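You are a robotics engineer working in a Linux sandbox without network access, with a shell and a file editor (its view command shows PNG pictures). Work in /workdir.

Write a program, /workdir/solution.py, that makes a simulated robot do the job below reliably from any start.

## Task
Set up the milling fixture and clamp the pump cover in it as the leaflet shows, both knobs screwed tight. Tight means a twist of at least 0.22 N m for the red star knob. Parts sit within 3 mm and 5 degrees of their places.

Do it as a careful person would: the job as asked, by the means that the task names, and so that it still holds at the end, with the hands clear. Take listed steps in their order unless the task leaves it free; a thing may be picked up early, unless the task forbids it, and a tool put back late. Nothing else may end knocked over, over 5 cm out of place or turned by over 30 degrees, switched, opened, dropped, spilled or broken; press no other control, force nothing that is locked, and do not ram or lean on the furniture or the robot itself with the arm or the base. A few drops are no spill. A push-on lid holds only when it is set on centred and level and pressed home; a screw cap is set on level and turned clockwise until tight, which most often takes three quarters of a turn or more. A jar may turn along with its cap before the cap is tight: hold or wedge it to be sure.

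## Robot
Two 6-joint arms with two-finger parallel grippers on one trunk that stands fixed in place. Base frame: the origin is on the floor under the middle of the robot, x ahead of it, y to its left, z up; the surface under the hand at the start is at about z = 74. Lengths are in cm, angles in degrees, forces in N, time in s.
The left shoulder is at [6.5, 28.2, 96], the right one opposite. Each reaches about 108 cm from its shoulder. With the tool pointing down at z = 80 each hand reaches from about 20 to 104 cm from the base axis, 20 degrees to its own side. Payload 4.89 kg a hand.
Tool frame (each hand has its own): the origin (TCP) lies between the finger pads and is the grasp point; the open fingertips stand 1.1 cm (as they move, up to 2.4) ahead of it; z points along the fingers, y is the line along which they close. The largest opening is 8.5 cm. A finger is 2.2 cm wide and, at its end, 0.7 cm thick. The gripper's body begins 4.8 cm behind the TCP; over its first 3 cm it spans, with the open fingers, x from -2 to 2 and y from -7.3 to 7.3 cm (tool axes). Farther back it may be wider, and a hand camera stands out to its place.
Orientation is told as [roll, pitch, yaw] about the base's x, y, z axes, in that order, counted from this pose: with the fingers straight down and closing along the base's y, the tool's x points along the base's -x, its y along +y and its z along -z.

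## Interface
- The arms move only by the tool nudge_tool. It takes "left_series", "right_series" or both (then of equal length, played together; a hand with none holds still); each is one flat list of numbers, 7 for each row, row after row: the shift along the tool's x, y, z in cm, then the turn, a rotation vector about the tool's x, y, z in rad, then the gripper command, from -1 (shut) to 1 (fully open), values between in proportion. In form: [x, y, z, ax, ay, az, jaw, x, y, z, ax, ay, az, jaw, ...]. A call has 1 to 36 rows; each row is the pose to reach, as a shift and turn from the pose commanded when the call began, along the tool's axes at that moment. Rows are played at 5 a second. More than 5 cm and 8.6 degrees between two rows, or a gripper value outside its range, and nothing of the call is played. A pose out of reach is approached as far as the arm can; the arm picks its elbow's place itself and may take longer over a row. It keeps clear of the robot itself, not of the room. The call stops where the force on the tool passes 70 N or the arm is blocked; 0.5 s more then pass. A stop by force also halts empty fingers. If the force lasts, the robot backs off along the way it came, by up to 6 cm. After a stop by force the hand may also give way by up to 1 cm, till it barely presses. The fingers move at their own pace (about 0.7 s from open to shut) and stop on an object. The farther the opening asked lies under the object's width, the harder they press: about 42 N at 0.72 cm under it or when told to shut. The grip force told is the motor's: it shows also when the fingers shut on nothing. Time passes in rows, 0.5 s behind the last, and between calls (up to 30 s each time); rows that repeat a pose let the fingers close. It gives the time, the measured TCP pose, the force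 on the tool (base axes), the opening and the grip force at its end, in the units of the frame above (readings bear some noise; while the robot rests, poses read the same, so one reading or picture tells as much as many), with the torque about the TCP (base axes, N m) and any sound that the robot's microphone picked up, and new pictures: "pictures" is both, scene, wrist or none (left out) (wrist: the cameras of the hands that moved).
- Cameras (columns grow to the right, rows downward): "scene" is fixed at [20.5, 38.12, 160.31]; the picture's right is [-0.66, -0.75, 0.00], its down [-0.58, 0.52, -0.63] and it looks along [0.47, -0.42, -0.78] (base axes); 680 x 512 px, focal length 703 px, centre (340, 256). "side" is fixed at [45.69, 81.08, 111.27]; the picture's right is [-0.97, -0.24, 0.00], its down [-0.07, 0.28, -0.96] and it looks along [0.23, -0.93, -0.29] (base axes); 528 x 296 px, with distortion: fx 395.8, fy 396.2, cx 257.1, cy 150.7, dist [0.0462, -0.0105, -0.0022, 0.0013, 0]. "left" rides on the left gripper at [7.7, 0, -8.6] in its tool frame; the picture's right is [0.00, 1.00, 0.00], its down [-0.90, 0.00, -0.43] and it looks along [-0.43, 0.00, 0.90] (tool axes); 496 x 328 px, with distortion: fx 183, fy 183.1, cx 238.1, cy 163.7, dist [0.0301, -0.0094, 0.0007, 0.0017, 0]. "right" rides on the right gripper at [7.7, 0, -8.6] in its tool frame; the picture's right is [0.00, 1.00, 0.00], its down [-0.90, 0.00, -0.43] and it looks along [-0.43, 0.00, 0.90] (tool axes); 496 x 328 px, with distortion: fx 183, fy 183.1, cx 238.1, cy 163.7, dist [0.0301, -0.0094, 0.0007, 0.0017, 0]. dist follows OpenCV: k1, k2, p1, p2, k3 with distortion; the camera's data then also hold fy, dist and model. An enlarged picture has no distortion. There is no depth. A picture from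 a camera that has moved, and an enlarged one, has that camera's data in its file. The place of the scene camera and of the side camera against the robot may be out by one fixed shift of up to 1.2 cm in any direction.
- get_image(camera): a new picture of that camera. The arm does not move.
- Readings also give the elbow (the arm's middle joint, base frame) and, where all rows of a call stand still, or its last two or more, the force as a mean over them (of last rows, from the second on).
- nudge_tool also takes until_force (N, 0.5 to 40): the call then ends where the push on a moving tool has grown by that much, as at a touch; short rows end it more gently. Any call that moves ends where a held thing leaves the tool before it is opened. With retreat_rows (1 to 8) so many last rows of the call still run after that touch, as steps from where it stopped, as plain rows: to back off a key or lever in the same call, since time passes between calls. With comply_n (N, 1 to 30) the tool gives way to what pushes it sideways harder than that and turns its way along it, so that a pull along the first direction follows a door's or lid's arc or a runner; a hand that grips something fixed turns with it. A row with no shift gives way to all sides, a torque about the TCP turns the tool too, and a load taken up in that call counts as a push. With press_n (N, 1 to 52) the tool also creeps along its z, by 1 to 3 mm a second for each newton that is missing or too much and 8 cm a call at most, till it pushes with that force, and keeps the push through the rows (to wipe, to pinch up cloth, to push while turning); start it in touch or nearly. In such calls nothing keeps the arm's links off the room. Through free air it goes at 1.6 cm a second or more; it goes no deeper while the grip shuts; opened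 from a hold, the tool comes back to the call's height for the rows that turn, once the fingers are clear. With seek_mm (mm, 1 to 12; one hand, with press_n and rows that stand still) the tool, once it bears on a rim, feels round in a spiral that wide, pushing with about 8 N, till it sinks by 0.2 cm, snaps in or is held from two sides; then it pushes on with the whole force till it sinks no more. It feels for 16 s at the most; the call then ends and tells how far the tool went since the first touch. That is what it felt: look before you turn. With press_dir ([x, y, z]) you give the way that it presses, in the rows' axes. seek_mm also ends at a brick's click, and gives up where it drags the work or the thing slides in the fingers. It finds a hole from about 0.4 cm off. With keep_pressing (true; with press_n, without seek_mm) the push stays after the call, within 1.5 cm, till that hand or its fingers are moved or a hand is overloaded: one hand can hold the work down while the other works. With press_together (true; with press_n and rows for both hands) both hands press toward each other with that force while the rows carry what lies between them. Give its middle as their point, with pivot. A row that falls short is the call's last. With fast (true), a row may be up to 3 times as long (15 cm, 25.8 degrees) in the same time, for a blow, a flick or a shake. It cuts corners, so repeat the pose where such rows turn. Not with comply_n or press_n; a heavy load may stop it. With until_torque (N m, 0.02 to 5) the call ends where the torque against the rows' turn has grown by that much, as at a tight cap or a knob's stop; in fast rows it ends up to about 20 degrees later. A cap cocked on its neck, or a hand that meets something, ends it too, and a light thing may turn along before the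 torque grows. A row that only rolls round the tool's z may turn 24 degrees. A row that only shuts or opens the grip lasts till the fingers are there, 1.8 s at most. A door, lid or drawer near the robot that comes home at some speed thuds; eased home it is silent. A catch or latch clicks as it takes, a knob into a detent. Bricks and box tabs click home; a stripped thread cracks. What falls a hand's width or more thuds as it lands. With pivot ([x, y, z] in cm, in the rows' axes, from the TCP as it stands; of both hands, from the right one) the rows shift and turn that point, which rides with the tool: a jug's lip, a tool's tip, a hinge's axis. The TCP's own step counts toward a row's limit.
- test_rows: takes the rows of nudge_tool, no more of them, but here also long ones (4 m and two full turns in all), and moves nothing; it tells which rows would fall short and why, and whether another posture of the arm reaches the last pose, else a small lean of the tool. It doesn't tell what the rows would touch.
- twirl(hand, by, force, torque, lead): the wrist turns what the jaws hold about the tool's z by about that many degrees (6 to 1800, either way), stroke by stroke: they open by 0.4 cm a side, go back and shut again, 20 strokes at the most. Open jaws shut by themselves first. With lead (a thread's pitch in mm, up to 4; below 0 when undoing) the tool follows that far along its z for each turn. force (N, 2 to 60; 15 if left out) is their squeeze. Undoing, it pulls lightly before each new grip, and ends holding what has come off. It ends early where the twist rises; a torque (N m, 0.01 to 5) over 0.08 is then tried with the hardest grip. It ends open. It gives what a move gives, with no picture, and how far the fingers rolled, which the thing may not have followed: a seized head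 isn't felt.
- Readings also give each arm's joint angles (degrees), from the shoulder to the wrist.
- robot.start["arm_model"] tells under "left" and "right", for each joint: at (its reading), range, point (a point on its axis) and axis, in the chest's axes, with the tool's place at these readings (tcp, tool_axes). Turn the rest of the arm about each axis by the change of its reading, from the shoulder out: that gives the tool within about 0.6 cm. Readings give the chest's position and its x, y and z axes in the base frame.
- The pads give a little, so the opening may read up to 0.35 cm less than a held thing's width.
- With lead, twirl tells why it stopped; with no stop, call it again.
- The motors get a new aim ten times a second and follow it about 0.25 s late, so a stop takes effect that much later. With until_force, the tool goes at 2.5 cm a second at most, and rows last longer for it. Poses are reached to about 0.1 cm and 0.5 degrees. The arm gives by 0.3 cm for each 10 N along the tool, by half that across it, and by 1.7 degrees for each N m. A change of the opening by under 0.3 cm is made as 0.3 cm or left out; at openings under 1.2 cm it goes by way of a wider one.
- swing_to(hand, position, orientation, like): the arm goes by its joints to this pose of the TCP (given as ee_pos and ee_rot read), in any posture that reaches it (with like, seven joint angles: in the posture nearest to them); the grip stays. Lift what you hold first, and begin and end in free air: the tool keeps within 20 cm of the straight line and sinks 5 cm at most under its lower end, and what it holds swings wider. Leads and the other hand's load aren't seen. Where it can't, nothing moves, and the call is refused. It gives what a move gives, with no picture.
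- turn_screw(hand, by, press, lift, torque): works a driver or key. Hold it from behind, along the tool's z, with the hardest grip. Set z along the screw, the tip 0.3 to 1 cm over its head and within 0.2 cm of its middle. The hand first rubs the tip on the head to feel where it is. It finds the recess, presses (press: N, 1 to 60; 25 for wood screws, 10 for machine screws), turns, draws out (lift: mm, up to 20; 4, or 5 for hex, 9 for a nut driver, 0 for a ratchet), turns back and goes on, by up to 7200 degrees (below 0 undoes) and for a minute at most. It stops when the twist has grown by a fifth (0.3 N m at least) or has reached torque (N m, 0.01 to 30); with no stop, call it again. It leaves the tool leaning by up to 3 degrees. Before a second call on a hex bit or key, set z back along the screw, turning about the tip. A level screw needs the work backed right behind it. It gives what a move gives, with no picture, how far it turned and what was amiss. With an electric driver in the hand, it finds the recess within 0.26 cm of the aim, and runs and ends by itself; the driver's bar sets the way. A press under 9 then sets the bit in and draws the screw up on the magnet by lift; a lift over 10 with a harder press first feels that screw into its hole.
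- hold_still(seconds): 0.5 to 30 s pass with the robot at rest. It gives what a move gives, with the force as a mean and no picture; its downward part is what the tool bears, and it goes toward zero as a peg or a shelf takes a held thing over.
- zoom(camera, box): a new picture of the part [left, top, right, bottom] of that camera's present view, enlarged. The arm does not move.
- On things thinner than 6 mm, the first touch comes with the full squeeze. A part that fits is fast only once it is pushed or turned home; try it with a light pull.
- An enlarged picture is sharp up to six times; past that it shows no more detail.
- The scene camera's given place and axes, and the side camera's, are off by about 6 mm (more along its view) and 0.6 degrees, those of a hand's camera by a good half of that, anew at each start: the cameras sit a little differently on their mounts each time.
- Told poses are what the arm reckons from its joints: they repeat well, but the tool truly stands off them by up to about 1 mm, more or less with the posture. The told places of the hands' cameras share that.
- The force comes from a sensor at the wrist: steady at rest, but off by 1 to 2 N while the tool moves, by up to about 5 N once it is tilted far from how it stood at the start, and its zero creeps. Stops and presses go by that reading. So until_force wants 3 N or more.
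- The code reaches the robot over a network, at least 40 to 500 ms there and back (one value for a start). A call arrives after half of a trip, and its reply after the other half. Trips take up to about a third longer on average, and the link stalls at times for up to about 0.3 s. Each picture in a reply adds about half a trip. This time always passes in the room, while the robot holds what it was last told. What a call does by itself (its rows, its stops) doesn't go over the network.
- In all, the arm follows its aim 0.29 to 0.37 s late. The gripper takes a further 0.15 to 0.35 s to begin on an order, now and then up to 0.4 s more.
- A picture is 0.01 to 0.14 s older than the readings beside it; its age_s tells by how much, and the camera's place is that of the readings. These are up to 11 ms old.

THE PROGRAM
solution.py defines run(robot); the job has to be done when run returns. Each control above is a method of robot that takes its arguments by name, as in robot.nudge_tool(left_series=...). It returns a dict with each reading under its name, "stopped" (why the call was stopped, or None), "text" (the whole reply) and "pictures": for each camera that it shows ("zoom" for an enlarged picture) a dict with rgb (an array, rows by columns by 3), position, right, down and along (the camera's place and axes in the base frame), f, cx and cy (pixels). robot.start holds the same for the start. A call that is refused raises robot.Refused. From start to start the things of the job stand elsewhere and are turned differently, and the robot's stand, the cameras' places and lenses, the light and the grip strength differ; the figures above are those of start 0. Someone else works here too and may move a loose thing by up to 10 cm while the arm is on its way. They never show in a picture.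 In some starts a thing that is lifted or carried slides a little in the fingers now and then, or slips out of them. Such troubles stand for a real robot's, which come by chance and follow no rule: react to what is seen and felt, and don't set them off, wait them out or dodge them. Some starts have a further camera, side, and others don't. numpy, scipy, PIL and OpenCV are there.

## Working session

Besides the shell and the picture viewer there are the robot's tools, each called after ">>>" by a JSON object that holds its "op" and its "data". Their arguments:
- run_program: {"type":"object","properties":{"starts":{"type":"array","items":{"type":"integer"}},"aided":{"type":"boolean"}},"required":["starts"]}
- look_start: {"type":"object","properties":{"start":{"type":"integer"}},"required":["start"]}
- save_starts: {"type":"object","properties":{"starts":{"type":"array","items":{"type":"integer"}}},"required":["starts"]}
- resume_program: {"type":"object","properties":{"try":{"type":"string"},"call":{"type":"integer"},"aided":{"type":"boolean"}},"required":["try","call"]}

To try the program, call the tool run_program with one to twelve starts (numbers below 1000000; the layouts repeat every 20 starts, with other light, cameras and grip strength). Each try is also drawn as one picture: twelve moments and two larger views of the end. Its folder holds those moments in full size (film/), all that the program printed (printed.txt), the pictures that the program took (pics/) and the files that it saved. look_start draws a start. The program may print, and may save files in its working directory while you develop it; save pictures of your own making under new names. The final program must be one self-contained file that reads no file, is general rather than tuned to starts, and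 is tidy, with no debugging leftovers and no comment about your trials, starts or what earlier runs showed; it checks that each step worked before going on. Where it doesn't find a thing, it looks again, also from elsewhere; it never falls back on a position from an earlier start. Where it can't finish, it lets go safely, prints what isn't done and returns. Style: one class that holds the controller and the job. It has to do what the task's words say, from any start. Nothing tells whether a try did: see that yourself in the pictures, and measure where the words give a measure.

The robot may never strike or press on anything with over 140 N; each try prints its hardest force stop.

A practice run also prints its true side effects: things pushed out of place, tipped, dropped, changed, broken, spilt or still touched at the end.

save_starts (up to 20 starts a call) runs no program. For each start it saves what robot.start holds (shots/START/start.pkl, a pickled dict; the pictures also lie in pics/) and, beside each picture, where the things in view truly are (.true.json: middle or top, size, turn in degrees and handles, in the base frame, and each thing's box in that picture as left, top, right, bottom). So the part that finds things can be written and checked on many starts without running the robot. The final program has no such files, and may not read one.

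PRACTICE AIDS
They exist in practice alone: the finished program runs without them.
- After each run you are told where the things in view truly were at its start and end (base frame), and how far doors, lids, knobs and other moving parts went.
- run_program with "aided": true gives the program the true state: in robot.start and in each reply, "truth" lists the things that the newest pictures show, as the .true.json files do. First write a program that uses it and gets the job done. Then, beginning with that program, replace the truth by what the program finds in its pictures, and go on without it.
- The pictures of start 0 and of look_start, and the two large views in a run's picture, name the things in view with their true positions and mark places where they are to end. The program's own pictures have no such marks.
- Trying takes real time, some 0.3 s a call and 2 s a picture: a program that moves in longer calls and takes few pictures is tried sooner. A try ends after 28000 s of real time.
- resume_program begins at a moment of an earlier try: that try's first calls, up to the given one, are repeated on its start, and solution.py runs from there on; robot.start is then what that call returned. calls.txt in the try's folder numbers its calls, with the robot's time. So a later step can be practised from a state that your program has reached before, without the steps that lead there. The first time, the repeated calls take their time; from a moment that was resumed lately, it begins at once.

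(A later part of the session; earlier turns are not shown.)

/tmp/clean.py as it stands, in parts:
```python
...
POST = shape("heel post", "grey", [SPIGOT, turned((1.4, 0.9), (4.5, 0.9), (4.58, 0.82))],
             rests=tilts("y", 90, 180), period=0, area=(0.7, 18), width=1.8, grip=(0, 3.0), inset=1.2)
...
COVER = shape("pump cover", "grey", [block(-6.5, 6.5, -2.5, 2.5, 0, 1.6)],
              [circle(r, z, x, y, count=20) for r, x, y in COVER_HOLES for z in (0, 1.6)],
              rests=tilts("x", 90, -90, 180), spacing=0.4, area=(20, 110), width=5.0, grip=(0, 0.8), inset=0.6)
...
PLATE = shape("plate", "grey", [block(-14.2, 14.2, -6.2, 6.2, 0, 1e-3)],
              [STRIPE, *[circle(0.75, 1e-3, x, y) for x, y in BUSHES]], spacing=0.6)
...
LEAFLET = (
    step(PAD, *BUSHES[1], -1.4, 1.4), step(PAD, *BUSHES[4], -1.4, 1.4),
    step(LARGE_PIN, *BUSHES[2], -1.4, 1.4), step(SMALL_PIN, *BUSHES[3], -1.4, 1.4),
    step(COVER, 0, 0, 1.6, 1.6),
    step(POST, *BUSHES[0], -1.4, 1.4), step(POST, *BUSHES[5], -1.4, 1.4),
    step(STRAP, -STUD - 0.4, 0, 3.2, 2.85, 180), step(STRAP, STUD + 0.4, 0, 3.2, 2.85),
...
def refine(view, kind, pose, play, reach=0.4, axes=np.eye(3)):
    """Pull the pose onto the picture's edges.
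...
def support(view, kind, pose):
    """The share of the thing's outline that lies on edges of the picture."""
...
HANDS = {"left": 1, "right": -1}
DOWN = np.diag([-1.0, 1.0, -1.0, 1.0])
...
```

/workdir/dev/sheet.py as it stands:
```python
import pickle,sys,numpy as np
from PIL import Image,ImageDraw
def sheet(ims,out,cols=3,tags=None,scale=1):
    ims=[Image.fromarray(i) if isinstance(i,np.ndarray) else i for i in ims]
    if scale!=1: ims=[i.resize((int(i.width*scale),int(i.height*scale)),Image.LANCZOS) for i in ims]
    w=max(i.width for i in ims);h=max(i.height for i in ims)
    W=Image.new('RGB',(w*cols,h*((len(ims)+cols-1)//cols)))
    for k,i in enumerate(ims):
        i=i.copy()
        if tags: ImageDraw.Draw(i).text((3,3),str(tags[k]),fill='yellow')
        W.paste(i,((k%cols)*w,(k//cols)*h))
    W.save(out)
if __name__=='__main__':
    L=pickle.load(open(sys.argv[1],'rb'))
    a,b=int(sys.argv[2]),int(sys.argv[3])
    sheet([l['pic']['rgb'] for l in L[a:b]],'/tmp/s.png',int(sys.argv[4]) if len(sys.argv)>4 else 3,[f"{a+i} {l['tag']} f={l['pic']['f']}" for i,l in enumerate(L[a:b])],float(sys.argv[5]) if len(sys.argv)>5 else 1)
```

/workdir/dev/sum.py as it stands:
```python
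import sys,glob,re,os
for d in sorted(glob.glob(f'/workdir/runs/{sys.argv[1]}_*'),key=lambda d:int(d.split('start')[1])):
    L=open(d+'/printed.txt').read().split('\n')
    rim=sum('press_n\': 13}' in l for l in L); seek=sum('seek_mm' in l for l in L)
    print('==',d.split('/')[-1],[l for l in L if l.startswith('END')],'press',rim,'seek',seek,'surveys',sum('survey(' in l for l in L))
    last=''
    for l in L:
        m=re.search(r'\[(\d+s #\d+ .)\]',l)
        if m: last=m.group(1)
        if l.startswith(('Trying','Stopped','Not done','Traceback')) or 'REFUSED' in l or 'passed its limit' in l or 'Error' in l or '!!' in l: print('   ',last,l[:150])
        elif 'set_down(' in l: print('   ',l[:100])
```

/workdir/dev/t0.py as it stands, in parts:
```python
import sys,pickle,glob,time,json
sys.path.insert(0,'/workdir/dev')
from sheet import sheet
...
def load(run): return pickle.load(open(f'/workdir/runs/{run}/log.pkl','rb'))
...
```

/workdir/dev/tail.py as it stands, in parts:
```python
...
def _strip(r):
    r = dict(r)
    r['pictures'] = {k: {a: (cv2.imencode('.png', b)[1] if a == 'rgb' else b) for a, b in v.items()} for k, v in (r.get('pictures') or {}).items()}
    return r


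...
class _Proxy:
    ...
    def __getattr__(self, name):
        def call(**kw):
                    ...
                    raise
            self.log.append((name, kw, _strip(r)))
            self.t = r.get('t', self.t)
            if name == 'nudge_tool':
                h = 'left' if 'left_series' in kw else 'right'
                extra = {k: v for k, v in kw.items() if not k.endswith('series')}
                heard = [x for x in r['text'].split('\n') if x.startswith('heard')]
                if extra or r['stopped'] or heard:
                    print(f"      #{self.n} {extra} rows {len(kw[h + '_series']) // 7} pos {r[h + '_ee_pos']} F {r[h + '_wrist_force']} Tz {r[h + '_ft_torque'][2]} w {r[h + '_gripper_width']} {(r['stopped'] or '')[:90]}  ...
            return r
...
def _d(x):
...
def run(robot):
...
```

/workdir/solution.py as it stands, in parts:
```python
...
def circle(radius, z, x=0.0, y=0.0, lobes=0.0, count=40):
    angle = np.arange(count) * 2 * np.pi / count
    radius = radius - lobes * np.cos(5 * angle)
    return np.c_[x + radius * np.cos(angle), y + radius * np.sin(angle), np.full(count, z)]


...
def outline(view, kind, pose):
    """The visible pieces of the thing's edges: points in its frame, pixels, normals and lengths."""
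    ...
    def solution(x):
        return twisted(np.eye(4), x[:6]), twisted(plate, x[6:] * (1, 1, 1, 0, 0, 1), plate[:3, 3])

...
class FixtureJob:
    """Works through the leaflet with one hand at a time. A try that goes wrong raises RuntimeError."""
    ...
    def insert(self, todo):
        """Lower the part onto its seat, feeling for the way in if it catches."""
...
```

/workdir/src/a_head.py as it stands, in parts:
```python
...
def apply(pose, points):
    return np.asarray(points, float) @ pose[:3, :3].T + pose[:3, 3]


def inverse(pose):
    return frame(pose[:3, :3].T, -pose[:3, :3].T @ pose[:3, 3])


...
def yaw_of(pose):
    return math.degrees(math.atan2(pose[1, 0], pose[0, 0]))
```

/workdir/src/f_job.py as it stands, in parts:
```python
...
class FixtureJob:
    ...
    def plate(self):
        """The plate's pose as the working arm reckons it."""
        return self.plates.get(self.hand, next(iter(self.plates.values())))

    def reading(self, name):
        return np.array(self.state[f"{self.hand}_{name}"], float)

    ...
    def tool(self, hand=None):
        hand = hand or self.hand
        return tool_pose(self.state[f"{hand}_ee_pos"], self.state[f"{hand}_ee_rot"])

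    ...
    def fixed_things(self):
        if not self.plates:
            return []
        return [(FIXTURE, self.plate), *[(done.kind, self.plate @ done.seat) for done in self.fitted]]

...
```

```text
      #376 {'until_torque': 0.12} rows 13 pos [62.49, -8.6, 86.1] F [1.6, 5.3, 1.7] Tz 0.07 w 3.32  
      #381 {'until_torque': 0.12} rows 13 pos [62.49, -8.58, 86.07] F [2.3, 4.6, 0.4] Tz 0.05 w 3.32  
      #386 {'until_torque': 0.12} rows 13 pos [62.52, -8.56, 86.14] F [1.2, 2.2, 0.2] Tz -0.17 w 3.32 stopped in row 12 (right hand): the torque grew by the amount asked; the commanded pose is 
  [878s #396 r] screw_down(star knob (right)) -> None Tz [-0.04 -0.09  0.46]
  [882s #399 r] on_seat(star knob (right)) -> <star knob [62.46 -8.64 83.94] tilt 0 yaw -49 q 0.89> 
END t 890.3 calls 403 cpu 93

start 11: the program ran to its end; ended at 870 s after 421 calls; force stops 0; side effects: none; picture: runs/012_start11/film.png
truly, at the start (base frame, cm): rest pad middle [69.8, 15.5, 75.5], turned -123.0 degrees; heel post middle [64.0, 18.9, 76.3], turned -6.0 degrees; rest pad middle [63.1, 38.9, 75.5], turned -59.0 degrees; heel post middle [45.3, 37.0, 76.3], turned -90.0 degrees; large locating pin middle [70.9, 25.8, 76.3], turned 136.0 degrees; small locating pin middle [70.2, 5.3, 76.3], turned 82.0 degrees; aluminium pump cover middle [43.1, 13.5, 74.8], turned -115.0 degrees; strap clamp middle [39.9, -1.3, 74.6], turned 83.0 degrees; thick washer middle [58.9, -23.0, 74.4], turned 128.0 degrees; strap clamp middle [70.7, -8.7, 74.6], turned 68.0 degrees; thick washer middle [53.7, -22.0, 74.4], turned -122.0 degrees; red star knob middle [42.9, -30.1, 75.1], turned 63.0 degrees; red star knob middle [48.7, -20.6, 75.1], turned -80.0 degrees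; white pin stand middle [56.5, 28.0, 75.0], turned -90.0 degrees; leaflet middle [88.7, -7.2, 87.3], turned -96.0 degrees
truly, at the end (base frame, cm): rest pad middle [57.5, 5.4, 77.5], turned -41.0 degrees; heel post middle [57.5, 11.8, 78.3], turned -89.0 degrees; rest pad middle [57.5, -5.4, 77.5], turned 18.0 degrees; heel post middle [57.5, -11.8, 78.3], turned -19.0 degrees; large locating pin middle [56.7, 2.0, 78.3], turned 51.0 degrees; small locating pin middle [58.4, -2.2, 78.3], turned 18.0 degrees; aluminium pump cover middle [57.6, 0.0, 79.8], turned -90.0 degrees; strap clamp middle [57.5, 9.0, 81.2], turned 90.0 degrees; thick washer middle [57.5, -8.5, 82.2], turned -146.0 degrees; strap clamp middle [57.5, -9.0, 81.2], turned -89.0 degrees; thick washer middle [57.5, 8.6, 82.2], turned -43.0 degrees; red star knob middle [57.5, -8.6, 83.7], turned 117.0 degrees; red star knob middle [57.5, 8.6, 83.7], turned -62.0 degrees; white pin stand middle [56.5, 28.0, 75.0], turned -90.0 degrees; leaflet middle [88.7, -7.2, 87.3], turned -96.0 degrees
': 0.12} rows 13 pos [57.58, 8.65, 86.05] F [0.1, 1.3, 0.6] Tz -0.07 w 3.31 stopped in row 13 (right hand): the torque grew by the amount asked; the commanded pose is 
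  [724s #352 r] screw_down(star knob (left)) -> None Tz [ 0.01 -0.08  0.47]
  [727s #355 r] on_seat(star knob (left)) -> <star knob [57.6   8.63 83.91] tilt 0 yaw -44 q 0.88> 
[727s #355 r] attempt(star knob (right), None) ...
  [733s #358 r] look_over([ 43.03 -30.11  75.31]) -> None 
  [733s #359 r] inspect(<star knob [ 43.04 -30.13  75.32] tilt 0 yaw 9 q 0.81>) -> <star knob [ 43.02 -30.11  75.34] tilt 0 yaw 9 q 0.91> 
      #363 {'until_force': 7} rows 9 pos [43.0, -30.08, 77.28] F [0.1, 0.5, -0.4] Tz 0.03 w 4.52  
  [743s #364 r] take(<star knob [ 43.02 -30.11  75.34] tilt 0 yaw 9 q 0.91>) -> <grip at [ 43.02 -30.11  77.24] lean 0 yaw -9 goal None> 
  [749s #366 r] check_hold() -> True <[-0.03 -0.02  3.18] tilt 179.4 yaw 162.1>
      #368 {'until_force': 4} rows 9 pos [57.6, -8.6, 86.62] F [0.1, 0.1, -0.5] Tz 0.03 w 3.31 stopped in row 9 (right hand): the force on the tool changed by as much as was asked; the  
      #369 {'press_n': 6} rows 27 pos [57.6, -8.56, 86.56] F [-0.8, -1.6, 6.6] Tz 0.05 w 3.31  
      #370 {'until_force': 12} rows 18 pos [57.6, -8.56, 86.56] F [-0.6, -0.8, -3.1] Tz 0.03 w 3.31 stopped in row 9 (right hand): the force on the tool changed by as much as was asked; the  
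  [762s #370 r] thread_takes() -> True 
[762s #370 r] screw_down(star knob (right)) ...
      #375 {'until_torque': 0.12} rows 13 pos [57.67, -8.51, 86.02] F [-0.2, 3.3, -0.1] Tz 0.05 w 3.31  
      #380 {'until_torque': 0.12} rows 13 pos [57.6, -8.57, 85.95] F [0.6, -0.6, -0.2] Tz 0.04 w 3.31  
      #385 {'until_torque': 0.12} rows 13 pos [57.61, -8.55, 86.08] F [-0.7, 3.7, 2.6] Tz 0.05 w 3.31  
      #390 {'until_torque': 0.12} rows 13 pos [57.63, -8.52, 86.04] F [2.1, 3.2, -0.5] Tz 0.05 w 3.31  
      #395 {'until_torque': 0.12} rows 13 pos [57.61, -8.6, 86.04] F [0.3, 0.2, -0.1] Tz 0.04 w 3.31  
      #400 {'until_torque': 0.12} rows 13 pos [57.59, -8.59, 85.99] F [0.0, 0.3, -0.5] Tz 0.05 w 3.31  
      #405 {'until_torque': 0.12} rows 13 pos [57.61, -8.56, 86.02] F [-1.0, -0.1, 0.1] Tz -0.14 w 3.31 stopped in row 12 (right hand): the torque grew by the amount asked; the commanded pose is 
  [858s #414 r] screw_down(star knob (right)) -> None Tz [-0.08 -0.13  0.43]
  [862s #417 r] on_seat(star knob (right)) -> <star knob [57.59 -8.57 83.89] tilt 0 yaw -80 q 0.90> 
END t 870.0 calls 421 cpu 58

start 15: the program ran to its end; ended at 873 s after 433 calls; force stops 0; side effects: none; picture: runs/012_start15/film.png
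truly, at the start (base frame, cm): rest pad middle [82.3, 15.7, 75.5], turned 89.0 degrees; heel post middle [85.0, -14.2, 76.3], turned -36.0 degrees; rest pad middle [70.1, 12.2, 75.5], turned -80.0 degrees; heel post middle [53.4, 8.2, 76.3], turned 169.0 degrees; large locating pin middle [58.7, 17.0, 76.3], turned -79.0 degrees; small locating pin middle [57.9, -0.2, 76.3], turned 179.0 degrees; aluminium pump cover middle [58.1, -11.4, 74.8], turned 37.0 degrees; strap clamp middle [80.6, -48.3, 74.6], turned -157.0 degrees; thick washer middle [76.1, -33.9, 74.4], turned -18.0 degrees; strap clamp middle [51.4, -29.0, 74.6], turned -36.0 degrees; thick washer middle [58.1, -24.1, 74.4], turned 104.0 degrees; red star knob middle [78.1, -26.4, 75.1], turned -3.0 degrees; red star knob middle [67.2, -41.3, 75.1], turned 136.0 degrees; white pin stand middle [71.5, 23.0, 75.0], turned -90.0 degrees
truly, at the end (base frame, cm): rest pad middle [72.5, 0.4, 77.5], turned 11.0 degrees; heel post middle [72.5, -16.8, 78.3], turned 48.0 degrees; rest pad middle [72.5, -10.4, 77.5], turned 144.0 degrees; heel post middle [72.5, 6.8, 78.3], turned 99.0 degrees; large locating pin middle [71.7, -2.9, 78.3], turned -166.0 degrees; small locating pin middle [73.4, -7.1, 78.3], turned -124.0 degrees; aluminium pump cover middle [72.5, -4.9, 79.8], turned -90.0 degrees; strap clamp middle [72.6, -14.1, 81.2], turned -90.0 degrees; thick washer middle [72.4, -13.5, 82.2], turned -103.0 degrees; strap clamp middle [72.6, 3.8, 81.2], turned 90.0 degrees; thick washer middle [72.6, 3.6, 82.2], turned -172.0 degrees; red star knob middle [72.5, 3.6, 83.7], turned 13.0 degrees; red star knob middle [72.5, -13.6, 83.7], turned -175.0 degrees; white pin stand middle [71.5, 23.0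, 75.0], turned -90.0 degrees
 [72.5, 3.65, 85.78] F [-2.2, 1.8, 0.8] Tz -0.19 w 3.33 stopped in row 13 (right hand): the torque grew by the amount asked; the commanded pose is 
  [728s #359 r] screw_down(star knob (left)) -> None Tz [ 0.07 -0.18  0.46]
  [732s #362 r] on_seat(star knob (left)) -> <star knob [72.57  3.68 83.74] tilt 1 yaw -41 q 0.83> 
[732s #362 r] attempt(star knob (right), None) ...
  [738s #365 r] look_over([ 67.07 -41.29  75.06]) -> None 
  [738s #366 r] inspect(<star knob [ 67.13 -41.25  75.07] tilt 0 yaw 9 q 0.75>) -> <star knob [ 67.09 -41.23  75.11] tilt 0 yaw 10 q 0.86> 
      #370 {'until_force': 7} rows 9 pos [67.26, -41.26, 77.08] F [0.1, -0.5, 1.2] Tz 0.02 w 4.53  
  [747s #371 r] take(<star knob [ 67.09 -41.23  75.11] tilt 0 yaw 10 q 0.86>) -> <grip at [ 67.09 -41.23  77.01] lean 0 yaw -8 goal None> 
  [753s #373 r] check_hold() -> True <[-0.03  0.14  3.2 ] tilt 179.3 yaw 161.8>
      #375 {'until_force': 4} rows 9 pos [72.46, -13.53, 86.36] F [-1.6, 2.7, -1.3] Tz 0.06 w 3.33 stopped in row 9 (right hand): the force on the tool changed by as much as was asked; the  
      #376 {'press_n': 6} rows 27 pos [72.4, -13.66, 86.29] F [0.3, -7.2, 5.7] Tz 0.04 w 3.33  
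      #377 {'until_force': 12} rows 18 pos [72.39, -13.67, 86.28] F [-1.3, -3.0, 1.9] Tz 0.04 w 3.33 stopped in row 8 (right hand): the force on the tool changed by as much as was asked; the  
  [766s #377 r] thread_takes() -> True 
[766s #377 r] screw_down(star knob (right)) ...
      #382 {'until_torque': 0.12} rows 13 pos [72.47, -13.64, 85.77] F [-2.8, -2.7, 3.2] Tz 0.05 w 3.33  
      #387 {'until_torque': 0.12} rows 13 pos [72.49, -13.6, 85.71] F [0.1, -0.4, 0.4] Tz 0.04 w 3.33  
      #392 {'until_torque': 0.12} rows 13 pos [72.47, -13.63, 85.75] F [-2.1, -2.4, 0.5] Tz 0.05 w 3.33  
      #397 {'until_torque': 0.12} rows 13 pos [72.48, -13.61, 85.76] F [-2.0, -2.4, 1.2] Tz 0.02 w 3.33  
      #402 {'until_torque': 0.12} rows 13 pos [72.46, -13.62, 85.75] F [-2.6, -3.2, 1.2] Tz 0.05 w 3.33  
      #407 {'until_torque': 0.12} rows 13 pos [72.49, -13.63, 85.75] F [-1.6, -2.4, 0.7] Tz 0.05 w 3.33  
      #412 {'until_torque': 0.12} rows 13 pos [72.41, -13.58, 85.77] F [0.1, 0.7, 0.3] Tz -0.07 w 3.33 stopped in row 11 (right hand): the torque grew by the amount asked; the commanded pose is 
  [861s #426 r] screw_down(star knob (right)) -> None Tz [-0.19 -0.03  0.45]
  [864s #429 r] on_seat(star knob (right)) -> <star knob [ 72.6  -13.56  83.72] tilt 0 yaw -14 q 0.85> 
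END t 872.6 calls 433 cpu 70
```

```bash
cd /workdir; python3 dev/sum.py 012 | grep -v "cannot get" | uniq | cut -c1-140; grep -n "small pin" runs/012_start5/printed.txt | head -12 | cut -c1-170; ls runs/012_start5/pics | tail -4
```

```text
== 012_start2 ['END t 954.1 calls 427 cpu 71'] press 2 seek 0 surveys 1
    169s #68 l Trying again: the rest pad slipped out of the fingers.
    [199s #83 l] set_down(90) ...
    [280s #119 l] set_down(0) ...
== 012_start3 ['END t 918.3 calls 442 cpu 78'] press 4 seek 1 surveys 1
    156s #63 l Trying again: the rest pad is not as it was seen before.
    168s #71 l Trying again: the rest pad is no longer where it was.
    [186s #82 l] set_down(90) ...
    [212s #98 l] set_down(0) ...
    [420s #204 l] set_down(0) ...
== 012_start4 ['END t 850.2 calls 375 cpu 59'] press 3 seek 0 surveys 1
== 012_start5 ['END t 499.7 calls 213 cpu 70'] press 0 seek 0 surveys 1
    280s #116 l Trying again: the small pin slipped out of the fingers.
    489s #207 r Stopped: the small pin (right) could not be fitted.
    489s #207 r Not done: small pin (right), pump cover (middle), heel post (left), heel post (right), strap (left), strap (right), washer (
== 012_start7 ['END t 823.1 calls 385 cpu 64'] press 0 seek 0 surveys 1
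    [233s #100 l] set_down(0) ...
== 012_start8 ['END t 504.1 calls 278 cpu 65'] press 1 seek 1 surveys 1
    224s #90 l Trying again: the rest pad slipped out of the fingers.
    [248s #107 l] set_down(90) ...
    [273s #123 l] set_down(90) ...
    [296s #139 l] set_down(90) ...
    [320s #155 l] set_down(90) ...
    [343s #171 l] set_down(90) ...
    [367s #187 l] set_down(90) ...
    [390s #203 l] set_down(90) ...
    [414s #219 l] set_down(90) ...
    [438s #235 l] set_down(90) ...
    [461s #251 l] set_down(90) ...
    [485s #267 l] set_down(90) ...
    488s #270 l Stopped: the rest pad (right) could not be fitted.
    488s #270 l Not done: rest pad (right), large pin (left), small pin (right), pump cover (middle), heel post (left), heel post (right), s
== 012_start9 ['END t 911.8 calls 439 cpu 75'] press 3 seek 1 surveys 1
    [192s #88 l] set_down(90) ...
    [236s #104 l] set_down(0) ...
    543s #254 l Trying again: the washer is no longer where it was.
    624s #295 r Trying again: the fingers did not get hold of the star knob.
== 012_start10 ['END t 890.3 calls 403 cpu 93'] press 3 seek 0 surveys 1
    [209s #86 l] set_down(90) ...
    [240s #102 l] set_down(0) ...
== 012_start11 ['END t 870.0 calls 421 cpu 58'] press 3 seek 2 surveys 1
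    151s #63 l Trying again: the rest pad is not as it was seen before.
    163s #71 l Trying again: the rest pad is no longer where it was.
    [182s #82 l] set_down(90) ...
    [210s #98 l] set_down(0) ...
== 012_start15 ['END t 872.6 calls 433 cpu 70'] press 5 seek 3 surveys 1
    155s #63 l Trying again: the rest pad is not as it was seen before.
    171s #71 l Trying again: the rest pad is no longer where it was.
    [192s #82 l] set_down(90) ...
    [251s #114 l] set_down(0) ...
11:      <small pin [80.7  28.38 76.44] tilt 0 yaw 0 q 0.89>
46:[262s #107 l] attempt(small pin (right), None) ...
48:  [268s #111 l] inspect(<small pin [80.68 28.45 76.44] tilt 0 yaw 1 q 0.76>) -> <small pin [80.72 28.47 76.44] tilt 0 yaw -1 q 0.85> 
50:  [280s #116 l] take(<small pin [80.72 28.47 76.44] tilt 0 yaw -1 q 0.85>) -> <grip at [80.72 28.47 78.1 ] lean 0 yaw 2 goal None> 
52:Trying again: the small pin slipped out of the fingers.
54:[286s #119 l] attempt(small pin (right), None) ...
57:  [297s #126 l] inspect(<small pin [78.07 26.96 75.13] tilt 90 yaw 87 q 0.85>) -> <small pin [78.09 27.   75.13] tilt 90 yaw -78 q 0.88> 
58:Trying again: the hands cannot get at the small pin.
60:[308s #129 r] attempt(small pin (right), None) ...
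62:  [315s #134 l] inspect(<small pin [78.09 26.97 75.12] tilt 90 yaw -84 q 0.86>) -> <small pin [78.11 27.   75.11] tilt 90 yaw 82 q 0.88> 
63:Trying again: the hands cannot get at the small pin.
65:[326s #137 r] attempt(small pin (right), None) ...
243_zoom.json
243_zoom.png
244_zoom.json
244_zoom.png
```

```bash
cd /workdir; cat > dev/replay.py <<'E'
# usage: exec; J,P = replay('012_start5', 126) -> job state when call 127 is about to be made
import pickle,io,contextlib as _cl,sys
sys.path.insert(0,'/workdir/dev')
from sheet import sheet
def load_code(run=None):
    src=open(f'/workdir/runs/{run}/solution.py').read() if run else ''.join(open(f).read() for f in sorted(__import__('glob').glob('/workdir/src/[a-f]_*.py')))+open('/workdir/dev/tail.py').read()
    exec(compile(src,'sol','exec'),globals())
def replay(run,upto,quiet=True):
    tape=pickle.load(open(f'/workdir/runs/{run}/tape.pkl','rb'))
    P=_Proxy(None,tape,upto); J=FixtureJob(P); J.views=[]
    old=J.view_of
    def vo(pic):
        v=old(pic); v.rgb=pic['rgb']; v.n=P.n; J.views.append(v); del J.views[:-12]; return v
    J.view_of=vo
    try:
        with _cl.redirect_stdout(io.StringIO() if quiet else sys.stdout): J.run()
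    except SystemExit as e: print(e)
    return J,P
def draw(view,items,k=1):
    im=cv2.resize(view.rgb,None,fx=k,fy=k,interpolation=cv2.INTER_CUBIC).copy()
    for kind,pose,*c in items:
        for p in outline(view,kind,pose).pixels: cv2.circle(im,tuple(int(v) for v in ((p+.5)*k-.5)*16),10,c[0] if c else (255,0,255),-1,cv2.LINE_AA,4)
    return im
def pics(run,ns,out='/tmp/s.png',cols=3,scale=1):
    tape=pickle.load(open(f'/workdir/runs/{run}/tape.pkl','rb'))
    z=[(n,cv2.imdecode(t[2]['pictures']['zoom']['rgb'],-1)) for n,t in enumerate(tape) if t[0]=='zoom' and n in ns and not isinstance(t[2],str)]
    sheet([i for _,i in z],out,cols,[n for n,_ in z],scale)
E
python3 - <<'E'
exec(open('/workdir/dev/replay.py').read()); load_code('012_start5')
J,P=replay('012_start5',126)
for s in J.loose: print(_d(s))
sheet([draw(v,[(s.kind,s.pose) for s in J.loose]) for v in J.views[-2:]],'/tmp/s.png',2,None,1.3)
E
```

```text
end of tape at 127 nudge_tool
<star knob [59.84 -9.02 75.33] tilt 0 yaw 22 q 0.84>
<star knob [ 87.56 -26.72  75.32] tilt 0 yaw 65 q 0.84>
<washer [ 73.45 -22.58  74.54] tilt 0 yaw -0 q 0.88>
<washer [83.83  2.23 74.53] tilt 0 yaw 0 q 0.87>
<strap [ 81.58 -35.09  74.76] tilt 0 yaw -23 q 0.90>
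<strap [ 89.64 -11.12  74.73] tilt 0 yaw 170 q 0.87>
<pin stand [71.5  32.96 75.07] tilt 0 yaw 90 q 0.94>
<heel post [61.35 42.22 76.43] tilt 0 yaw 0 q 0.84>
<pump cover [54.81 11.57 74.84] tilt 0 yaw 156 q 0.87>
<heel post [59.69 29.56 76.43] tilt 0 yaw 0 q 0.79>
<unknown thing [ 46.2  -55.67  76.14] tilt 0 yaw 0 q 0.00>
<small pin [78.09 27.   75.13] tilt 90 yaw -78 q 0.88>
```

View /tmp/s.png

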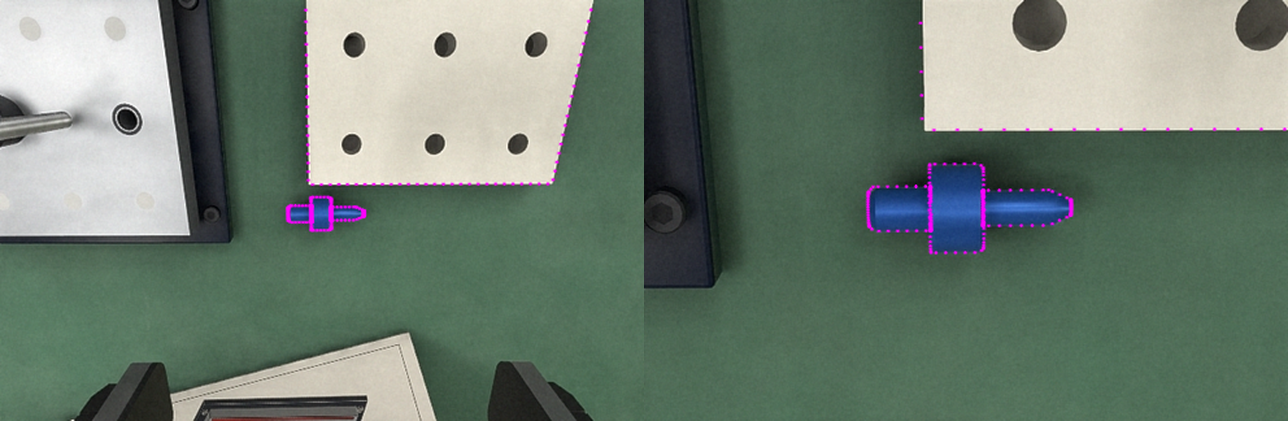

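```bash
cd /workdir; grep -B5 -A8 "did not get hold" runs/012_start9/printed.txt | cut -c1-200; cat > /tmp/i1.py <<'E'
exec(open('/workdir/dev/replay.py').read()); run=sys.argv[1]; load_code(run)
out=[]
oi=FixtureJob.insert; ob=FixtureJob.bring
def bring(s,todo):
    t=ob(s,todo); v=s.views[-1]
    s.rec=(todo,t,v,s.hold.copy(),s.plate.copy()); return t
def insert(s,todo):
    oi(s,todo); todo,t,v,hold,plate=s.rec
    F=s.reading('wrist_force'); end=s.tool()[:3,3]
    held=[ConvexHull(apply(v.tool@hold,c)).equations for c in todo.kind.solids]
    others=[ConvexHull(apply(p,c)).equations for k,p in s.fixed_things()[1:] for c in k.solids]
    v.blockers=v.blockers[:6]+v.blockers[8:10]+held+others
    p=refine(v,PLATE,plate,(.1,.1,.03,.1,.1,.1),.25)
    d=(p@todo.seat)[:3,3]-(plate@todo.seat)[:3,3]
    R=t[:2,:2].T
    out.append((todo.name,s.hand,round(yaw_of(t@DOWN)),R@(end-t[:3,3])[:2],R@F[:2],R@d[:2],round(support(v,PLATE,p),2),round(outline(v,PLATE,p).length.sum())))
FixtureJob.bring=bring; FixtureJob.insert=insert
J,P=replay(run,10000)
for h in HANDS: print(h,_d(J.plates[h]),J.mount_error[h][:3,3],np.degrees(Rotation.from_matrix(J.mount_error[h][:3,:3]).as_rotvec()))
for o in out:
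    if o[0][:4] not in('stra','wash'): print(*o)
E
(python3 /tmp/i1.py 012_start15 > /tmp/o1; python3 /tmp/i1.py 012_start3 >> /tmp/o1) & (python3 /tmp/i1.py 012_start11 > /tmp/o2; python3 /tmp/i1.py 012_start9 >> /tmp/o2); wait; cat /tmp/o1 /tmp/o2
```

```text
  [619s #291 r] on_seat(washer (right)) -> <washer [ 52.62 -13.53  82.31] tilt 0 yaw -90 q 0.87> 
[619s #291 r] attempt(star knob (left), None) ...
  [624s #294 r] look_over([ 36.29 -20.72  75.22]) -> None 
  [624s #295 r] inspect(<star knob [ 36.36 -20.71  75.22] tilt 0 yaw 10 q 0.79>) -> <star knob [ 36.33 -20.7   75.24] tilt 0 yaw 10 q 0.90> 
      #299 {'until_force': 7} rows 9 pos [36.32, -20.73, 77.2] F [0.4, -0.3, 0.4] Tz 0.01 w 4.52  
Trying again: the fingers did not get hold of the star knob.
[634s #300 r] recover() ...
[638s #302 r] attempt(star knob (left), None) ...
  [641s #305 r] look_over([ 36.33 -20.7   75.24]) -> None 
  [641s #306 r] inspect(<star knob [ 38.07 -15.36  75.21] tilt 0 yaw 9 q 0.80>) -> <star knob [ 38.06 -15.35  75.22] tilt 0 yaw 8 q 0.87> 
      #310 {'until_force': 7} rows 9 pos [37.99, -15.39, 77.09] F [0.1, 0.0, 0.6] Tz 0.01 w 4.49  
  [651s #311 r] take(<star knob [ 38.06 -15.35  75.22] tilt 0 yaw 8 q 0.87>) -> <grip at [ 38.06 -15.35  77.13] lean 0 yaw 26 goal None> 
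  [656s #313 r] check_hold() -> True <[-0.1  -0.02  3.09] tilt 180.0 yaw -162.2>
      #315 {'until_force': 4} rows 9 pos [52.47, 3.55, 86.38] F [1.4, 1.1, -4.3] Tz 0.03 w 3.31 stopped in row 8 (right hand): the force on the tool changed by as much as was asked; the  Traceback (most recent call last):
  File "/tmp/i1.py", line 18, in <module>
    J,P=replay(run,10000)
        ~~~~~~^^^^^^^^^^^
  File "<string>", line 9, in replay
FileNotFoundError: [Errno 2] No such file or directory: '/workdir/runs/<function run at 0x7fd240d8dee0>/tape.pkl'
Traceback (most recent call last):
  File "/tmp/i1.py", line 18, in <module>
    J,P=replay(run,10000)
        ~~~~~~^^^^^^^^^^^
  File "<string>", line 9, in replay
FileNotFoundError: [Errno 2] No such file or directory: '/workdir/runs/<function run at 0x7f0b74909ee0>/tape.pkl'
Traceback (most recent call last):
  File "/tmp/i1.py", line 18, in <module>
    J,P=replay(run,10000)
        ~~~~~~^^^^^^^^^^^
  File "<string>", line 9, in replay
FileNotFoundError: [Errno 2] No such file or directory: '/workdir/runs/<function run at 0x7fa82a20dee0>/tape.pkl'
Traceback (most recent call last):
  File "/tmp/i1.py", line 18, in <module>
    J,P=replay(run,10000)
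        ~~~~~~^^^^^^^^^^^
  File "<string>", line 9, in replay
FileNotFoundError: [Errno 2] No such file or directory: '/workdir/runs/<function run at 0x7f2271f01ee0>/tape.pkl'
```

```bash
cd /workdir; sed -i 's/run=sys.argv\[1\]; load_code(run)/RUN=sys.argv[1]; load_code(RUN)/; s/replay(run,10000)/replay(RUN,10000)/' /tmp/i1.py; export OMP_NUM_THREADS=1
(python3 /tmp/i1.py 012_start15 > /tmp/o1; python3 /tmp/i1.py 012_start3 >> /tmp/o1) & (python3 /tmp/i1.py 012_start11 > /tmp/o2; python3 /tmp/i1.py 012_start9 >> /tmp/o2); wait; cat /tmp/o1 /tmp/o2
```

```text
left <[72.42 -5.01 77.42] tilt 0.0 yaw -90.0> [ 0.29  0.36 -0.13] [ 0.11 -0.03 -0.17]
right <[72.52 -5.   77.26] tilt 0.0 yaw -90.1> [ 0.38  0.13 -0.44] [ 0.61 -0.23  0.54]
rest pad (left) left -90 [-0.01  0.02] [0.2 0.7] [-0.02  0.01] 0.87 699
rest pad (right) left -90 [-0.01  0.09] [ 0.6 -0.3] [-0.02  0.01] 0.92 705
large pin (left) left -90 [0.05 0.04] [-0.2 -0.3] [-0.    0.01] 0.89 879
small pin (right) right 90 [-0.06  0.21] [-0.5 -0.4] [-0.09  0.07] 0.96 592
pump cover (middle) right -90 [-0.06 -0.01] [-0.1 -0.1] [0.06 0.02] 0.8 712
heel post (left) left -90 [0.01 0.06] [0.7 2.3] [-0.01  0.01] 0.9 1014
heel post (right) right 90 [-0.09  0.27] [-0.1 -0.4] [-0.07  0.07] 0.93 1019
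left <[57.57  0.03 77.4 ] tilt 0.0 yaw -90.1> [-0.01 -0.02 -0.42] [ 0.01 -0.21  0.25]
right <[57.5  -0.09 77.51] tilt 0.0 yaw -90.0> [-0.26  0.05  0.67] [0.03 0.02 0.21]
rest pad (left) left -90 [-0.13  0.01] [ 0.1 -0.8] [-0.   -0.02] 0.93 608
rest pad (right) left -90 [-0.11  0.04] [-1.  -1.3] [-0.01  0.  ] 0.95 712
large pin (left) left 90 [-0.02  0.1 ] [-4.3  4.7] [0.02 0.01] 0.94 1016
small pin (right) left -90 [-0.08 -0.01] [-3.8 -0.1] [0.01 0.01] 0.96 918
pump cover (middle) right 90 [-0.04  0.03] [-1.4 -1. ] [0.07 0.03] 0.96 691
heel post (left) left -90 [-0.05 -0.02] [-3.6 -2. ] [-0.01 -0.04] 0.93 1049
heel post (right) right 90 [-0.05 -0.04] [-1.   0.8] [-0.04  0.  ] 0.94 1076
left <[57.52  0.11 77.4 ] tilt 0.0 yaw -90.0> [-0.03 -0.14 -0.07] [-0.25 -0.11  0.19]
right <[57.62  0.01 77.53] tilt 0.0 yaw -90.0> [ 0.33 -0.33 -0.14] [-0.14 -0.17 -0.31]
rest pad (left) left -90 [-0.11  0.08] [-1.6 -2.7] [0.01 0.03] 0.9 642
rest pad (right) left 90 [0.04 0.19] [-0.5 -0.7] [0.02 0.02] 0.93 540
large pin (left) left -90 [-0.06  0.05] [-0.5  1.9] [0.01 0.04] 0.92 924
small pin (right) left -90 [-0.09  0.04] [-0.7  2.3] [0.02 0.04] 0.94 931
pump cover (middle) left 90 [0.02 0.02] [-1.3  0.4] [ 0.02 -0.02] 0.99 671
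heel post (left) left -90 [-0.06  0.07] [-0.5  1.9] [-0.03  0.02] 0.92 1105
heel post (right) left 90 [0.06 0.1 ] [-0.5 -0.3] [ 0.03 -0.  ] 0.92 1070
left <[52.49 -4.96 77.46] tilt 0.0 yaw -89.9> [-0.07  0.2  -0.31] [-0.25  0.12 -0.39]
right <[52.51 -4.99 77.42] tilt 0.0 yaw -89.9> [-0.09 -0.05 -0.  ] [ 0.25  0.01 -0.07]
rest pad (left) left -90 [-0.04  0.12] [-0.5 -0.1] [0.01 0.04] 0.97 697
rest pad (right) left -90 [-0.08  0.06] [1.  0.2] [-0.02  0.01] 0.97 818
large pin (left) right -90 [-0.01 -0.05] [-0.68 -0.5 ] [-0.01  0.01] 0.9 941
small pin (right) left -90 [-0.07  0.09] [ 0.7 -1.6] [-0.02  0.01] 0.98 901
pump cover (middle) right -90 [0.01 0.01] [-0.6 -0.6] [ 0.03 -0.02] 0.99 661
heel post (left) left -90 [-0.02  0.07] [-0.4  3.9] [-0.03  0.03] 0.97 1023
heel post (right) left 90 [0.06 0.09] [-0.1  0.3] [-0.01  0.02] 0.97 1085
```

```bash
cd /workdir; cat > /tmp/i2.py <<'E'
exec(open('/workdir/dev/replay.py').read()); RUN=sys.argv[1]; load_code(RUN)
out=[]
oi=FixtureJob.insert; ob=FixtureJob.bring
def bring(s,todo):
    t=ob(s,todo); v=s.views[-1]
    s.rec=(todo,t,v,s.hold.copy(),s.plate.copy(),s.tool(),s.aim[s.hand]); return t
def insert(s,todo):
    n=s.robot.n; oi(s,todo); todo,t,v,hold,plate,at,aim=s.rec
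    held=[ConvexHull(apply(v.tool@hold,c)).equations for c in todo.kind.solids]
    others=[ConvexHull(apply(p,c)).equations for k,p in s.fixed_things()[1:] for c in k.solids]
    out.append(dict(run=RUN,name=todo.name,k=LEAFLET.index(todo),hand=s.hand,t=t,hold=hold,plate=plate,at=at,aim=aim,end=s.tool(),F=s.reading('wrist_force'),calls=s.robot.n-n,
       view=SimpleNamespace(rgb=v.rgb,image=v.image,camera=v.camera,f=v.f,centre=v.centre,tool=v.tool,blockers=v.blockers[:6]),more=v.blockers[8:10]+held+others))
    if todo.kind is POST and todo is LEAFLET[6]: raise SystemExit
FixtureJob.bring=bring; FixtureJob.insert=insert
J,P=replay(RUN,10000)
pickle.dump(out,open(f'/tmp/ins_{RUN}.pkl','wb'))
E
export OMP_NUM_THREADS=1; for s in 2 3 4 7 9 10 11 15; do echo 012_start$s; done | xargs -P2 -n1 python3 /tmp/i2.py
cat > /tmp/i3.py <<'E'
exec(open('/workdir/dev/replay.py').read()); load_code(); import glob
for f in sorted(glob.glob('/tmp/ins_*.pkl')):
    for o in pickle.load(open(f,'rb')):
        todo=LEAFLET[o['k']]; v=o['view']; t=o['t']; R=t[:2,:2].T
        if todo.kind is COVER: continue
        res=R@((o['end']-t)[:2,3]+.015*o['F'][:2])
        trk=R@(o['at']-t)[:2,3]
        pose=refine(v,todo.kind,v.tool@o['hold'],(.3,.3,.3,.1,.1,.1),.2,v.tool[:3,:3]); h=inverse(v.tool)@pose
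        v.blockers=v.blockers+o['more']
        p=refine(v,PLATE,o['plate'],(.4,.4,.02,.05,.05,.2),.3)
        d=R@((p@todo.seat)-(o['plate']@todo.seat))[:2,3]
        if o['calls']>4 or np.abs(res).max()>.09: print(o['run'][4:],o['name'][:9],o['hand'][0],round(yaw_of(t@DOWN)),'calls',o['calls'],'res',res,'trk',trk,'hold',o['hold'][:2,3],'free',h[:2,3],'plate',d,'left',res-d+(h-o['hold'])[:2,3])
E
python3 /tmp/i3.py
```

```text
Traceback (most recent call last):
  File "/tmp/i2.py", line 15, in <module>
    J,P=replay(RUN,10000)
        ~~~~~~^^^^^^^^^^^
  File "<string>", line 16, in replay
  File "sol", line 1361, in run
  File "sol", line 1339, in carry_out
  File "sol", line 1455, in g
  File "sol", line 1316, in attempt
  File "/tmp/i2.py", line 11, in insert
    out.append(dict(run=RUN,name=todo.name,k=LEAFLET.index(todo),hand=s.hand,t=t,hold=hold,plate=plate,at=at,aim=aim,end=s.tool(),F=s.reading('wrist_force'),calls=s.robot.n-n,
                                             ~~~~~~~~~~~~~^^^^^^
ValueError: The truth value of an array with more than one element is ambiguous. Use a.any() or a.all()
Traceback (most recent call last):
  File "/tmp/i2.py", line 15, in <module>
    J,P=replay(RUN,10000)
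        ~~~~~~^^^^^^^^^^^
  File "<string>", line 16, in replay
  File "sol", line 1361, in run
  File "sol", line 1339, in carry_out
  File "sol", line 1455, in g
  File "sol", line 1316, in attempt
  File "/tmp/i2.py", line 11, in insert
    out.append(dict(run=RUN,name=todo.name,k=LEAFLET.index(todo),hand=s.hand,t=t,hold=hold,plate=plate,at=at,aim=aim,end=s.tool(),F=s.reading('wrist_force'),calls=s.robot.n-n,
                                             ~~~~~~~~~~~~~^^^^^^
ValueError: The truth value of an array with more than one element is ambiguous. Use a.any() or a.all()
Traceback (most recent call last):
  File "/tmp/i2.py", line 15, in <module>
    J,P=replay(RUN,10000)
        ~~~~~~^^^^^^^^^^^
  File "<string>", line 16, in replay
  File "sol", line 1361, in run
  File "sol", line 1339, in carry_out
  File "sol", line 1455, in g
  File "sol", line 1316, in attempt
  File "/tmp/i2.py", line 11, in insert
    out.append(dict(run=RUN,name=todo.name,k=LEAFLET.index(todo),hand=s.hand,t=t,hold=hold,plate=plate,at=at,aim=aim,end=s.tool(),F=s.reading('wrist_force'),calls=s.robot.n-n,
                                             ~~~~~~~~~~~~~^^^^^^
ValueError: The truth value of an array with more than one element is ambiguous. Use a.any() or a.all()
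Traceback (most recent call last):
  File "/tmp/i2.py", line 15, in <module>
    J,P=replay(RUN,10000)
        ~~~~~~^^^^^^^^^^^
  File "<string>", line 16, in replay
  File "sol", line 1361, in run
  File "sol", line 1339, in carry_out
  File "sol", line 1455, in g
  File "sol", line 1316, in attempt
  File "/tmp/i2.py", line 11, in insert
    out.append(dict(run=RUN,name=todo.name,k=LEAFLET.index(todo),hand=s.hand,t=t,hold=hold,plate=plate,at=at,aim=aim,end=s.tool(),F=s.reading('wrist_force'),calls=s.robot.n-n,
                                             ~~~~~~~~~~~~~^^^^^^
ValueError: The truth value of an array with more than one element is ambiguous. Use a.any() or a.all()
Traceback (most recent call last):
  File "/tmp/i2.py", line 15, in <module>
    J,P=replay(RUN,10000)
        ~~~~~~^^^^^^^^^^^
  File "<string>", line 16, in replay
  File "sol", line 1361, in run
  File "sol", line 1339, in carry_out
  File "sol", line 1455, in g
  File "sol", line 1316, in attempt
  File "/tmp/i2.py", line 11, in insert
    out.append(dict(run=RUN,name=todo.name,k=LEAFLET.index(todo),hand=s.hand,t=t,hold=hold,plate=plate,at=at,aim=aim,end=s.tool(),F=s.reading('wrist_force'),calls=s.robot.n-n,
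                                             ~~~~~~~~~~~~~^^^^^^
ValueError: The truth value of an array with more than one element is ambiguous. Use a.any() or a.all()
Traceback (most recent call last):
  File "/tmp/i2.py", line 15, in <module>
    J,P=replay(RUN,10000)
        ~~~~~~^^^^^^^^^^^
  File "<string>", line 16, in replay
  File "sol", line 1361, in run
  File "sol", line 1339, in carry_out
  File "sol", line 1455, in g
  File "sol", line 1316, in attempt
  File "/tmp/i2.py", line 11, in insert
    out.append(dict(run=RUN,name=todo.name,k=LEAFLET.index(todo),hand=s.hand,t=t,hold=hold,plate=plate,at=at,aim=aim,end=s.tool(),F=s.reading('wrist_force'),calls=s.robot.n-n,
                                             ~~~~~~~~~~~~~^^^^^^
ValueError: The truth value of an array with more than one element is ambiguous. Use a.any() or a.all()
Traceback (most recent call last):
  File "/tmp/i2.py", line 15, in <module>
    J,P=replay(RUN,10000)
        ~~~~~~^^^^^^^^^^^
  File "<string>", line 16, in replay
  File "sol", line 1361, in run
  File "sol", line 1339, in carry_out
  File "sol", line 1455, in g
  File "sol", line 1316, in attempt
  File "/tmp/i2.py", line 11, in insert
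    out.append(dict(run=RUN,name=todo.name,k=LEAFLET.index(todo),hand=s.hand,t=t,hold=hold,plate=plate,at=at,aim=aim,end=s.tool(),F=s.reading('wrist_force'),calls=s.robot.n-n,
                                             ~~~~~~~~~~~~~^^^^^^
ValueError: The truth value of an array with more than one element is ambiguous. Use a.any() or a.all()
Traceback (most recent call last):
  File "/tmp/i2.py", line 15, in <module>
    J,P=replay(RUN,10000)
        ~~~~~~^^^^^^^^^^^
  File "<string>", line 16, in replay
  File "sol", line 1361, in run
  File "sol", line 1339, in carry_out
  File "sol", line 1455, in g
  File "sol", line 1316, in attempt
  File "/tmp/i2.py", line 11, in insert
    out.append(dict(run=RUN,name=todo.name,k=LEAFLET.index(todo),hand=s.hand,t=t,hold=hold,plate=plate,at=at,aim=aim,end=s.tool(),F=s.reading('wrist_force'),calls=s.robot.n-n,
                                             ~~~~~~~~~~~~~^^^^^^
ValueError: The truth value of an array with more than one element is ambiguous. Use a.any() or a.all()
```

```bash
cd /workdir; sed -i 's/k=LEAFLET.index(todo)/k=len(s.fitted)/' /tmp/i2.py; export OMP_NUM_THREADS=1; for s in 2 3 4 7 9 10 11 15; do echo 012_start$s; done | xargs -P2 -n1 python3 /tmp/i2.py 2>&1 | tail -3; python3 /tmp/i3.py
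```

```text
start10 rest pad  l -90 calls 6 res [-0.07 -0.02] trk [0.02 0.04] hold [0.01 0.03] free [0.01 0.03] plate [0.02 0.02] left [-0.09 -0.04]
start10 large pin l 90 calls 6 res [-0.07  0.09] trk [-0.07 -0.  ] hold [-0.03  0.02] free [-0.04  0.02] plate [-0.01  0.01] left [-0.06  0.08]
start10 small pin r -90 calls 6 res [ 0.09 -0.08] trk [-0.04  0.  ] hold [-0.05 -0.07] free [-0.05 -0.08] plate [-0.01  0.02] left [ 0.09 -0.11]
start11 rest pad  l -90 calls 6 res [-0.13  0.04] trk [-0.03 -0.01] hold [-0.05  0.12] free [-0.05  0.12] plate [0.01 0.03] left [-0.14  0.01]
start11 rest pad  l 90 calls 8 res [0.04 0.17] trk [-0.01 -0.06] hold [-0.05  0.11] free [-0.05  0.11] plate [0.01 0.02] left [0.02 0.16]
start11 small pin l -90 calls 4 res [-0.1   0.08] trk [-0.04  0.02] hold [-0.12  0.1 ] free [-0.13  0.1 ] plate [0.02 0.04] left [-0.13  0.04]
start11 heel post l -90 calls 4 res [-0.07  0.09] trk [0.03 0.02] hold [-0.08  0.12] free [-0.09  0.12] plate [-0.02  0.02] left [-0.06  0.08]
start11 heel post l 90 calls 8 res [0.05 0.09] trk [ 0.01 -0.05] hold [-0.04  0.11] free [-0.05  0.12] plate [ 0.03 -0.  ] left [0.02 0.1 ]
start15 small pin r 90 calls 8 res [-0.07  0.21] trk [-0.    0.05] hold [0.01 0.14] free [0.03 0.15] plate [-0.1   0.07] left [0.05 0.14]
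start15 heel post l -90 calls 4 res [0.02 0.09] trk [ 0.   -0.03] hold [0.02 0.02] free [0.03 0.02] plate [-0.01  0.01] left [0.05 0.08]
start15 heel post r 90 calls 8 res [-0.09  0.27] trk [-0.01  0.02] hold [0.08 0.15] free [0.09 0.16] plate [-0.09  0.08] left [0.02 0.2 ]
start2 rest pad  r 90 calls 6 res [-0.11  0.16] trk [-0.02  0.06] hold [-0.19  0.03] free [-0.19  0.03] plate [0.02 0.02] left [-0.14  0.14]
start2 small pin l -90 calls 4 res [-0.01  0.14] trk [0.02 0.06] hold [-0.09  0.07] free [-0.1   0.08] plate [0.01 0.02] left [-0.02  0.12]
start2 heel post l 90 calls 5 res [0.05 0.03] trk [-0.01  0.03] hold [0.03 0.07] free [0.02 0.08] plate [-0.    0.02] left [0.04 0.01]
start3 rest pad  l -90 calls 8 res [-0.13 -0.  ] trk [0.06 0.05] hold [-0.1   0.07] free [-0.1   0.07] plate [-0.   -0.02] left [-0.13  0.01]
start3 rest pad  l -90 calls 6 res [-0.13  0.02] trk [-0.    0.04] hold [-0.08  0.06] free [-0.09  0.06] plate [-0.01  0.  ] left [-0.13  0.02]
start3 large pin l 90 calls 6 res [-0.09  0.17] trk [-0.04 -0.01] hold [-0.13  0.07] free [-0.13  0.07] plate [0.02 0.01] left [-0.11  0.15]
start3 small pin l -90 calls 4 res [-0.14 -0.01] trk [0.01 0.01] hold [-0.13  0.06] free [-0.13  0.06] plate [0.01 0.01] left [-0.16 -0.02]
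start3 heel post l -90 calls 4 res [-0.1  -0.05] trk [-0.02 -0.01] hold [-0.08  0.08] free [-0.1   0.08] plate [-0.01 -0.04] left [-0.11 -0.01]
start3 heel post r 90 calls 6 res [-0.06 -0.03] trk [-0.04 -0.  ] hold [-0.11 -0.09] free [-0.11 -0.09] plate [-0.04  0.  ] left [-0.03 -0.04]
start4 rest pad  l -90 calls 4 res [-0.01  0.1 ] trk [-0.01  0.01] hold [-0.09  0.05] free [-0.1   0.05] plate [-0.02  0.01] left [0.01 0.09]
start4 rest pad  l -90 calls 4 res [0.03 0.12] trk [0.   0.01] hold [-0.06  0.05] free [-0.07  0.05] plate [-0.    0.05] left [0.02 0.07]
start4 large pin l -90 calls 4 res [0.02 0.1 ] trk [ 0.02 -0.04] hold [-0.05  0.05] free [-0.05  0.05] plate [-0.01  0.02] left [0.03 0.07]
start4 small pin l 90 calls 6 res [0.09 0.02] trk [ 0.02 -0.08] hold [-0.01  0.05] free [-0.01  0.05] plate [0.02 0.02] left [ 0.06 -0.  ]
start4 heel post l -90 calls 4 res [0.01 0.13] trk [0.03 0.07] hold [0.   0.05] free [-0.    0.05] plate [-0.01  0.04] left [0.02 0.09]
start7 rest pad  l -90 calls 4 res [-0.01  0.11] trk [0.01 0.03] hold [-0.04  0.05] free [-0.04  0.06] plate [-0.01  0.01] left [-0.   0.1]
start7 small pin l -90 calls 4 res [0.01 0.13] trk [0.   0.04] hold [-0.08  0.05] free [-0.08  0.06] plate [-0.01  0.03] left [0.01 0.1 ]
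start7 heel post l -90 calls 4 res [0.01 0.09] trk [ 0.02 -0.02] hold [-0.01  0.04] free [-0.01  0.04] plate [-0.01  0.03] left [0.02 0.07]
start9 rest pad  l -90 calls 8 res [-0.05  0.12] trk [-0.03 -0.01] hold [-0.23  0.09] free [-0.25  0.1 ] plate [0.01 0.03] left [-0.08  0.09]
start9 rest pad  l -90 calls 6 res [-0.07  0.06] trk [0.04 0.01] hold [-0.03  0.09] free [-0.03  0.1 ] plate [-0.03  0.01] left [-0.04  0.05]
start9 small pin l -90 calls 6 res [-0.06  0.07] trk [-0.03  0.  ] hold [-0.15  0.09] free [-0.14  0.09] plate [-0.02  0.01] left [-0.03  0.06]
start9 heel post l -90 calls 4 res [-0.03  0.13] trk [-0.02 -0.01] hold [-0.03  0.09] free [-0.02  0.09] plate [-0.03  0.03] left [0.  0.1]
start9 heel post l 90 calls 5 res [0.06 0.1 ] trk [0.01 0.03] hold [0.17 0.07] free [0.13 0.09] plate [-0.01  0.02] left [0.02 0.09]
```

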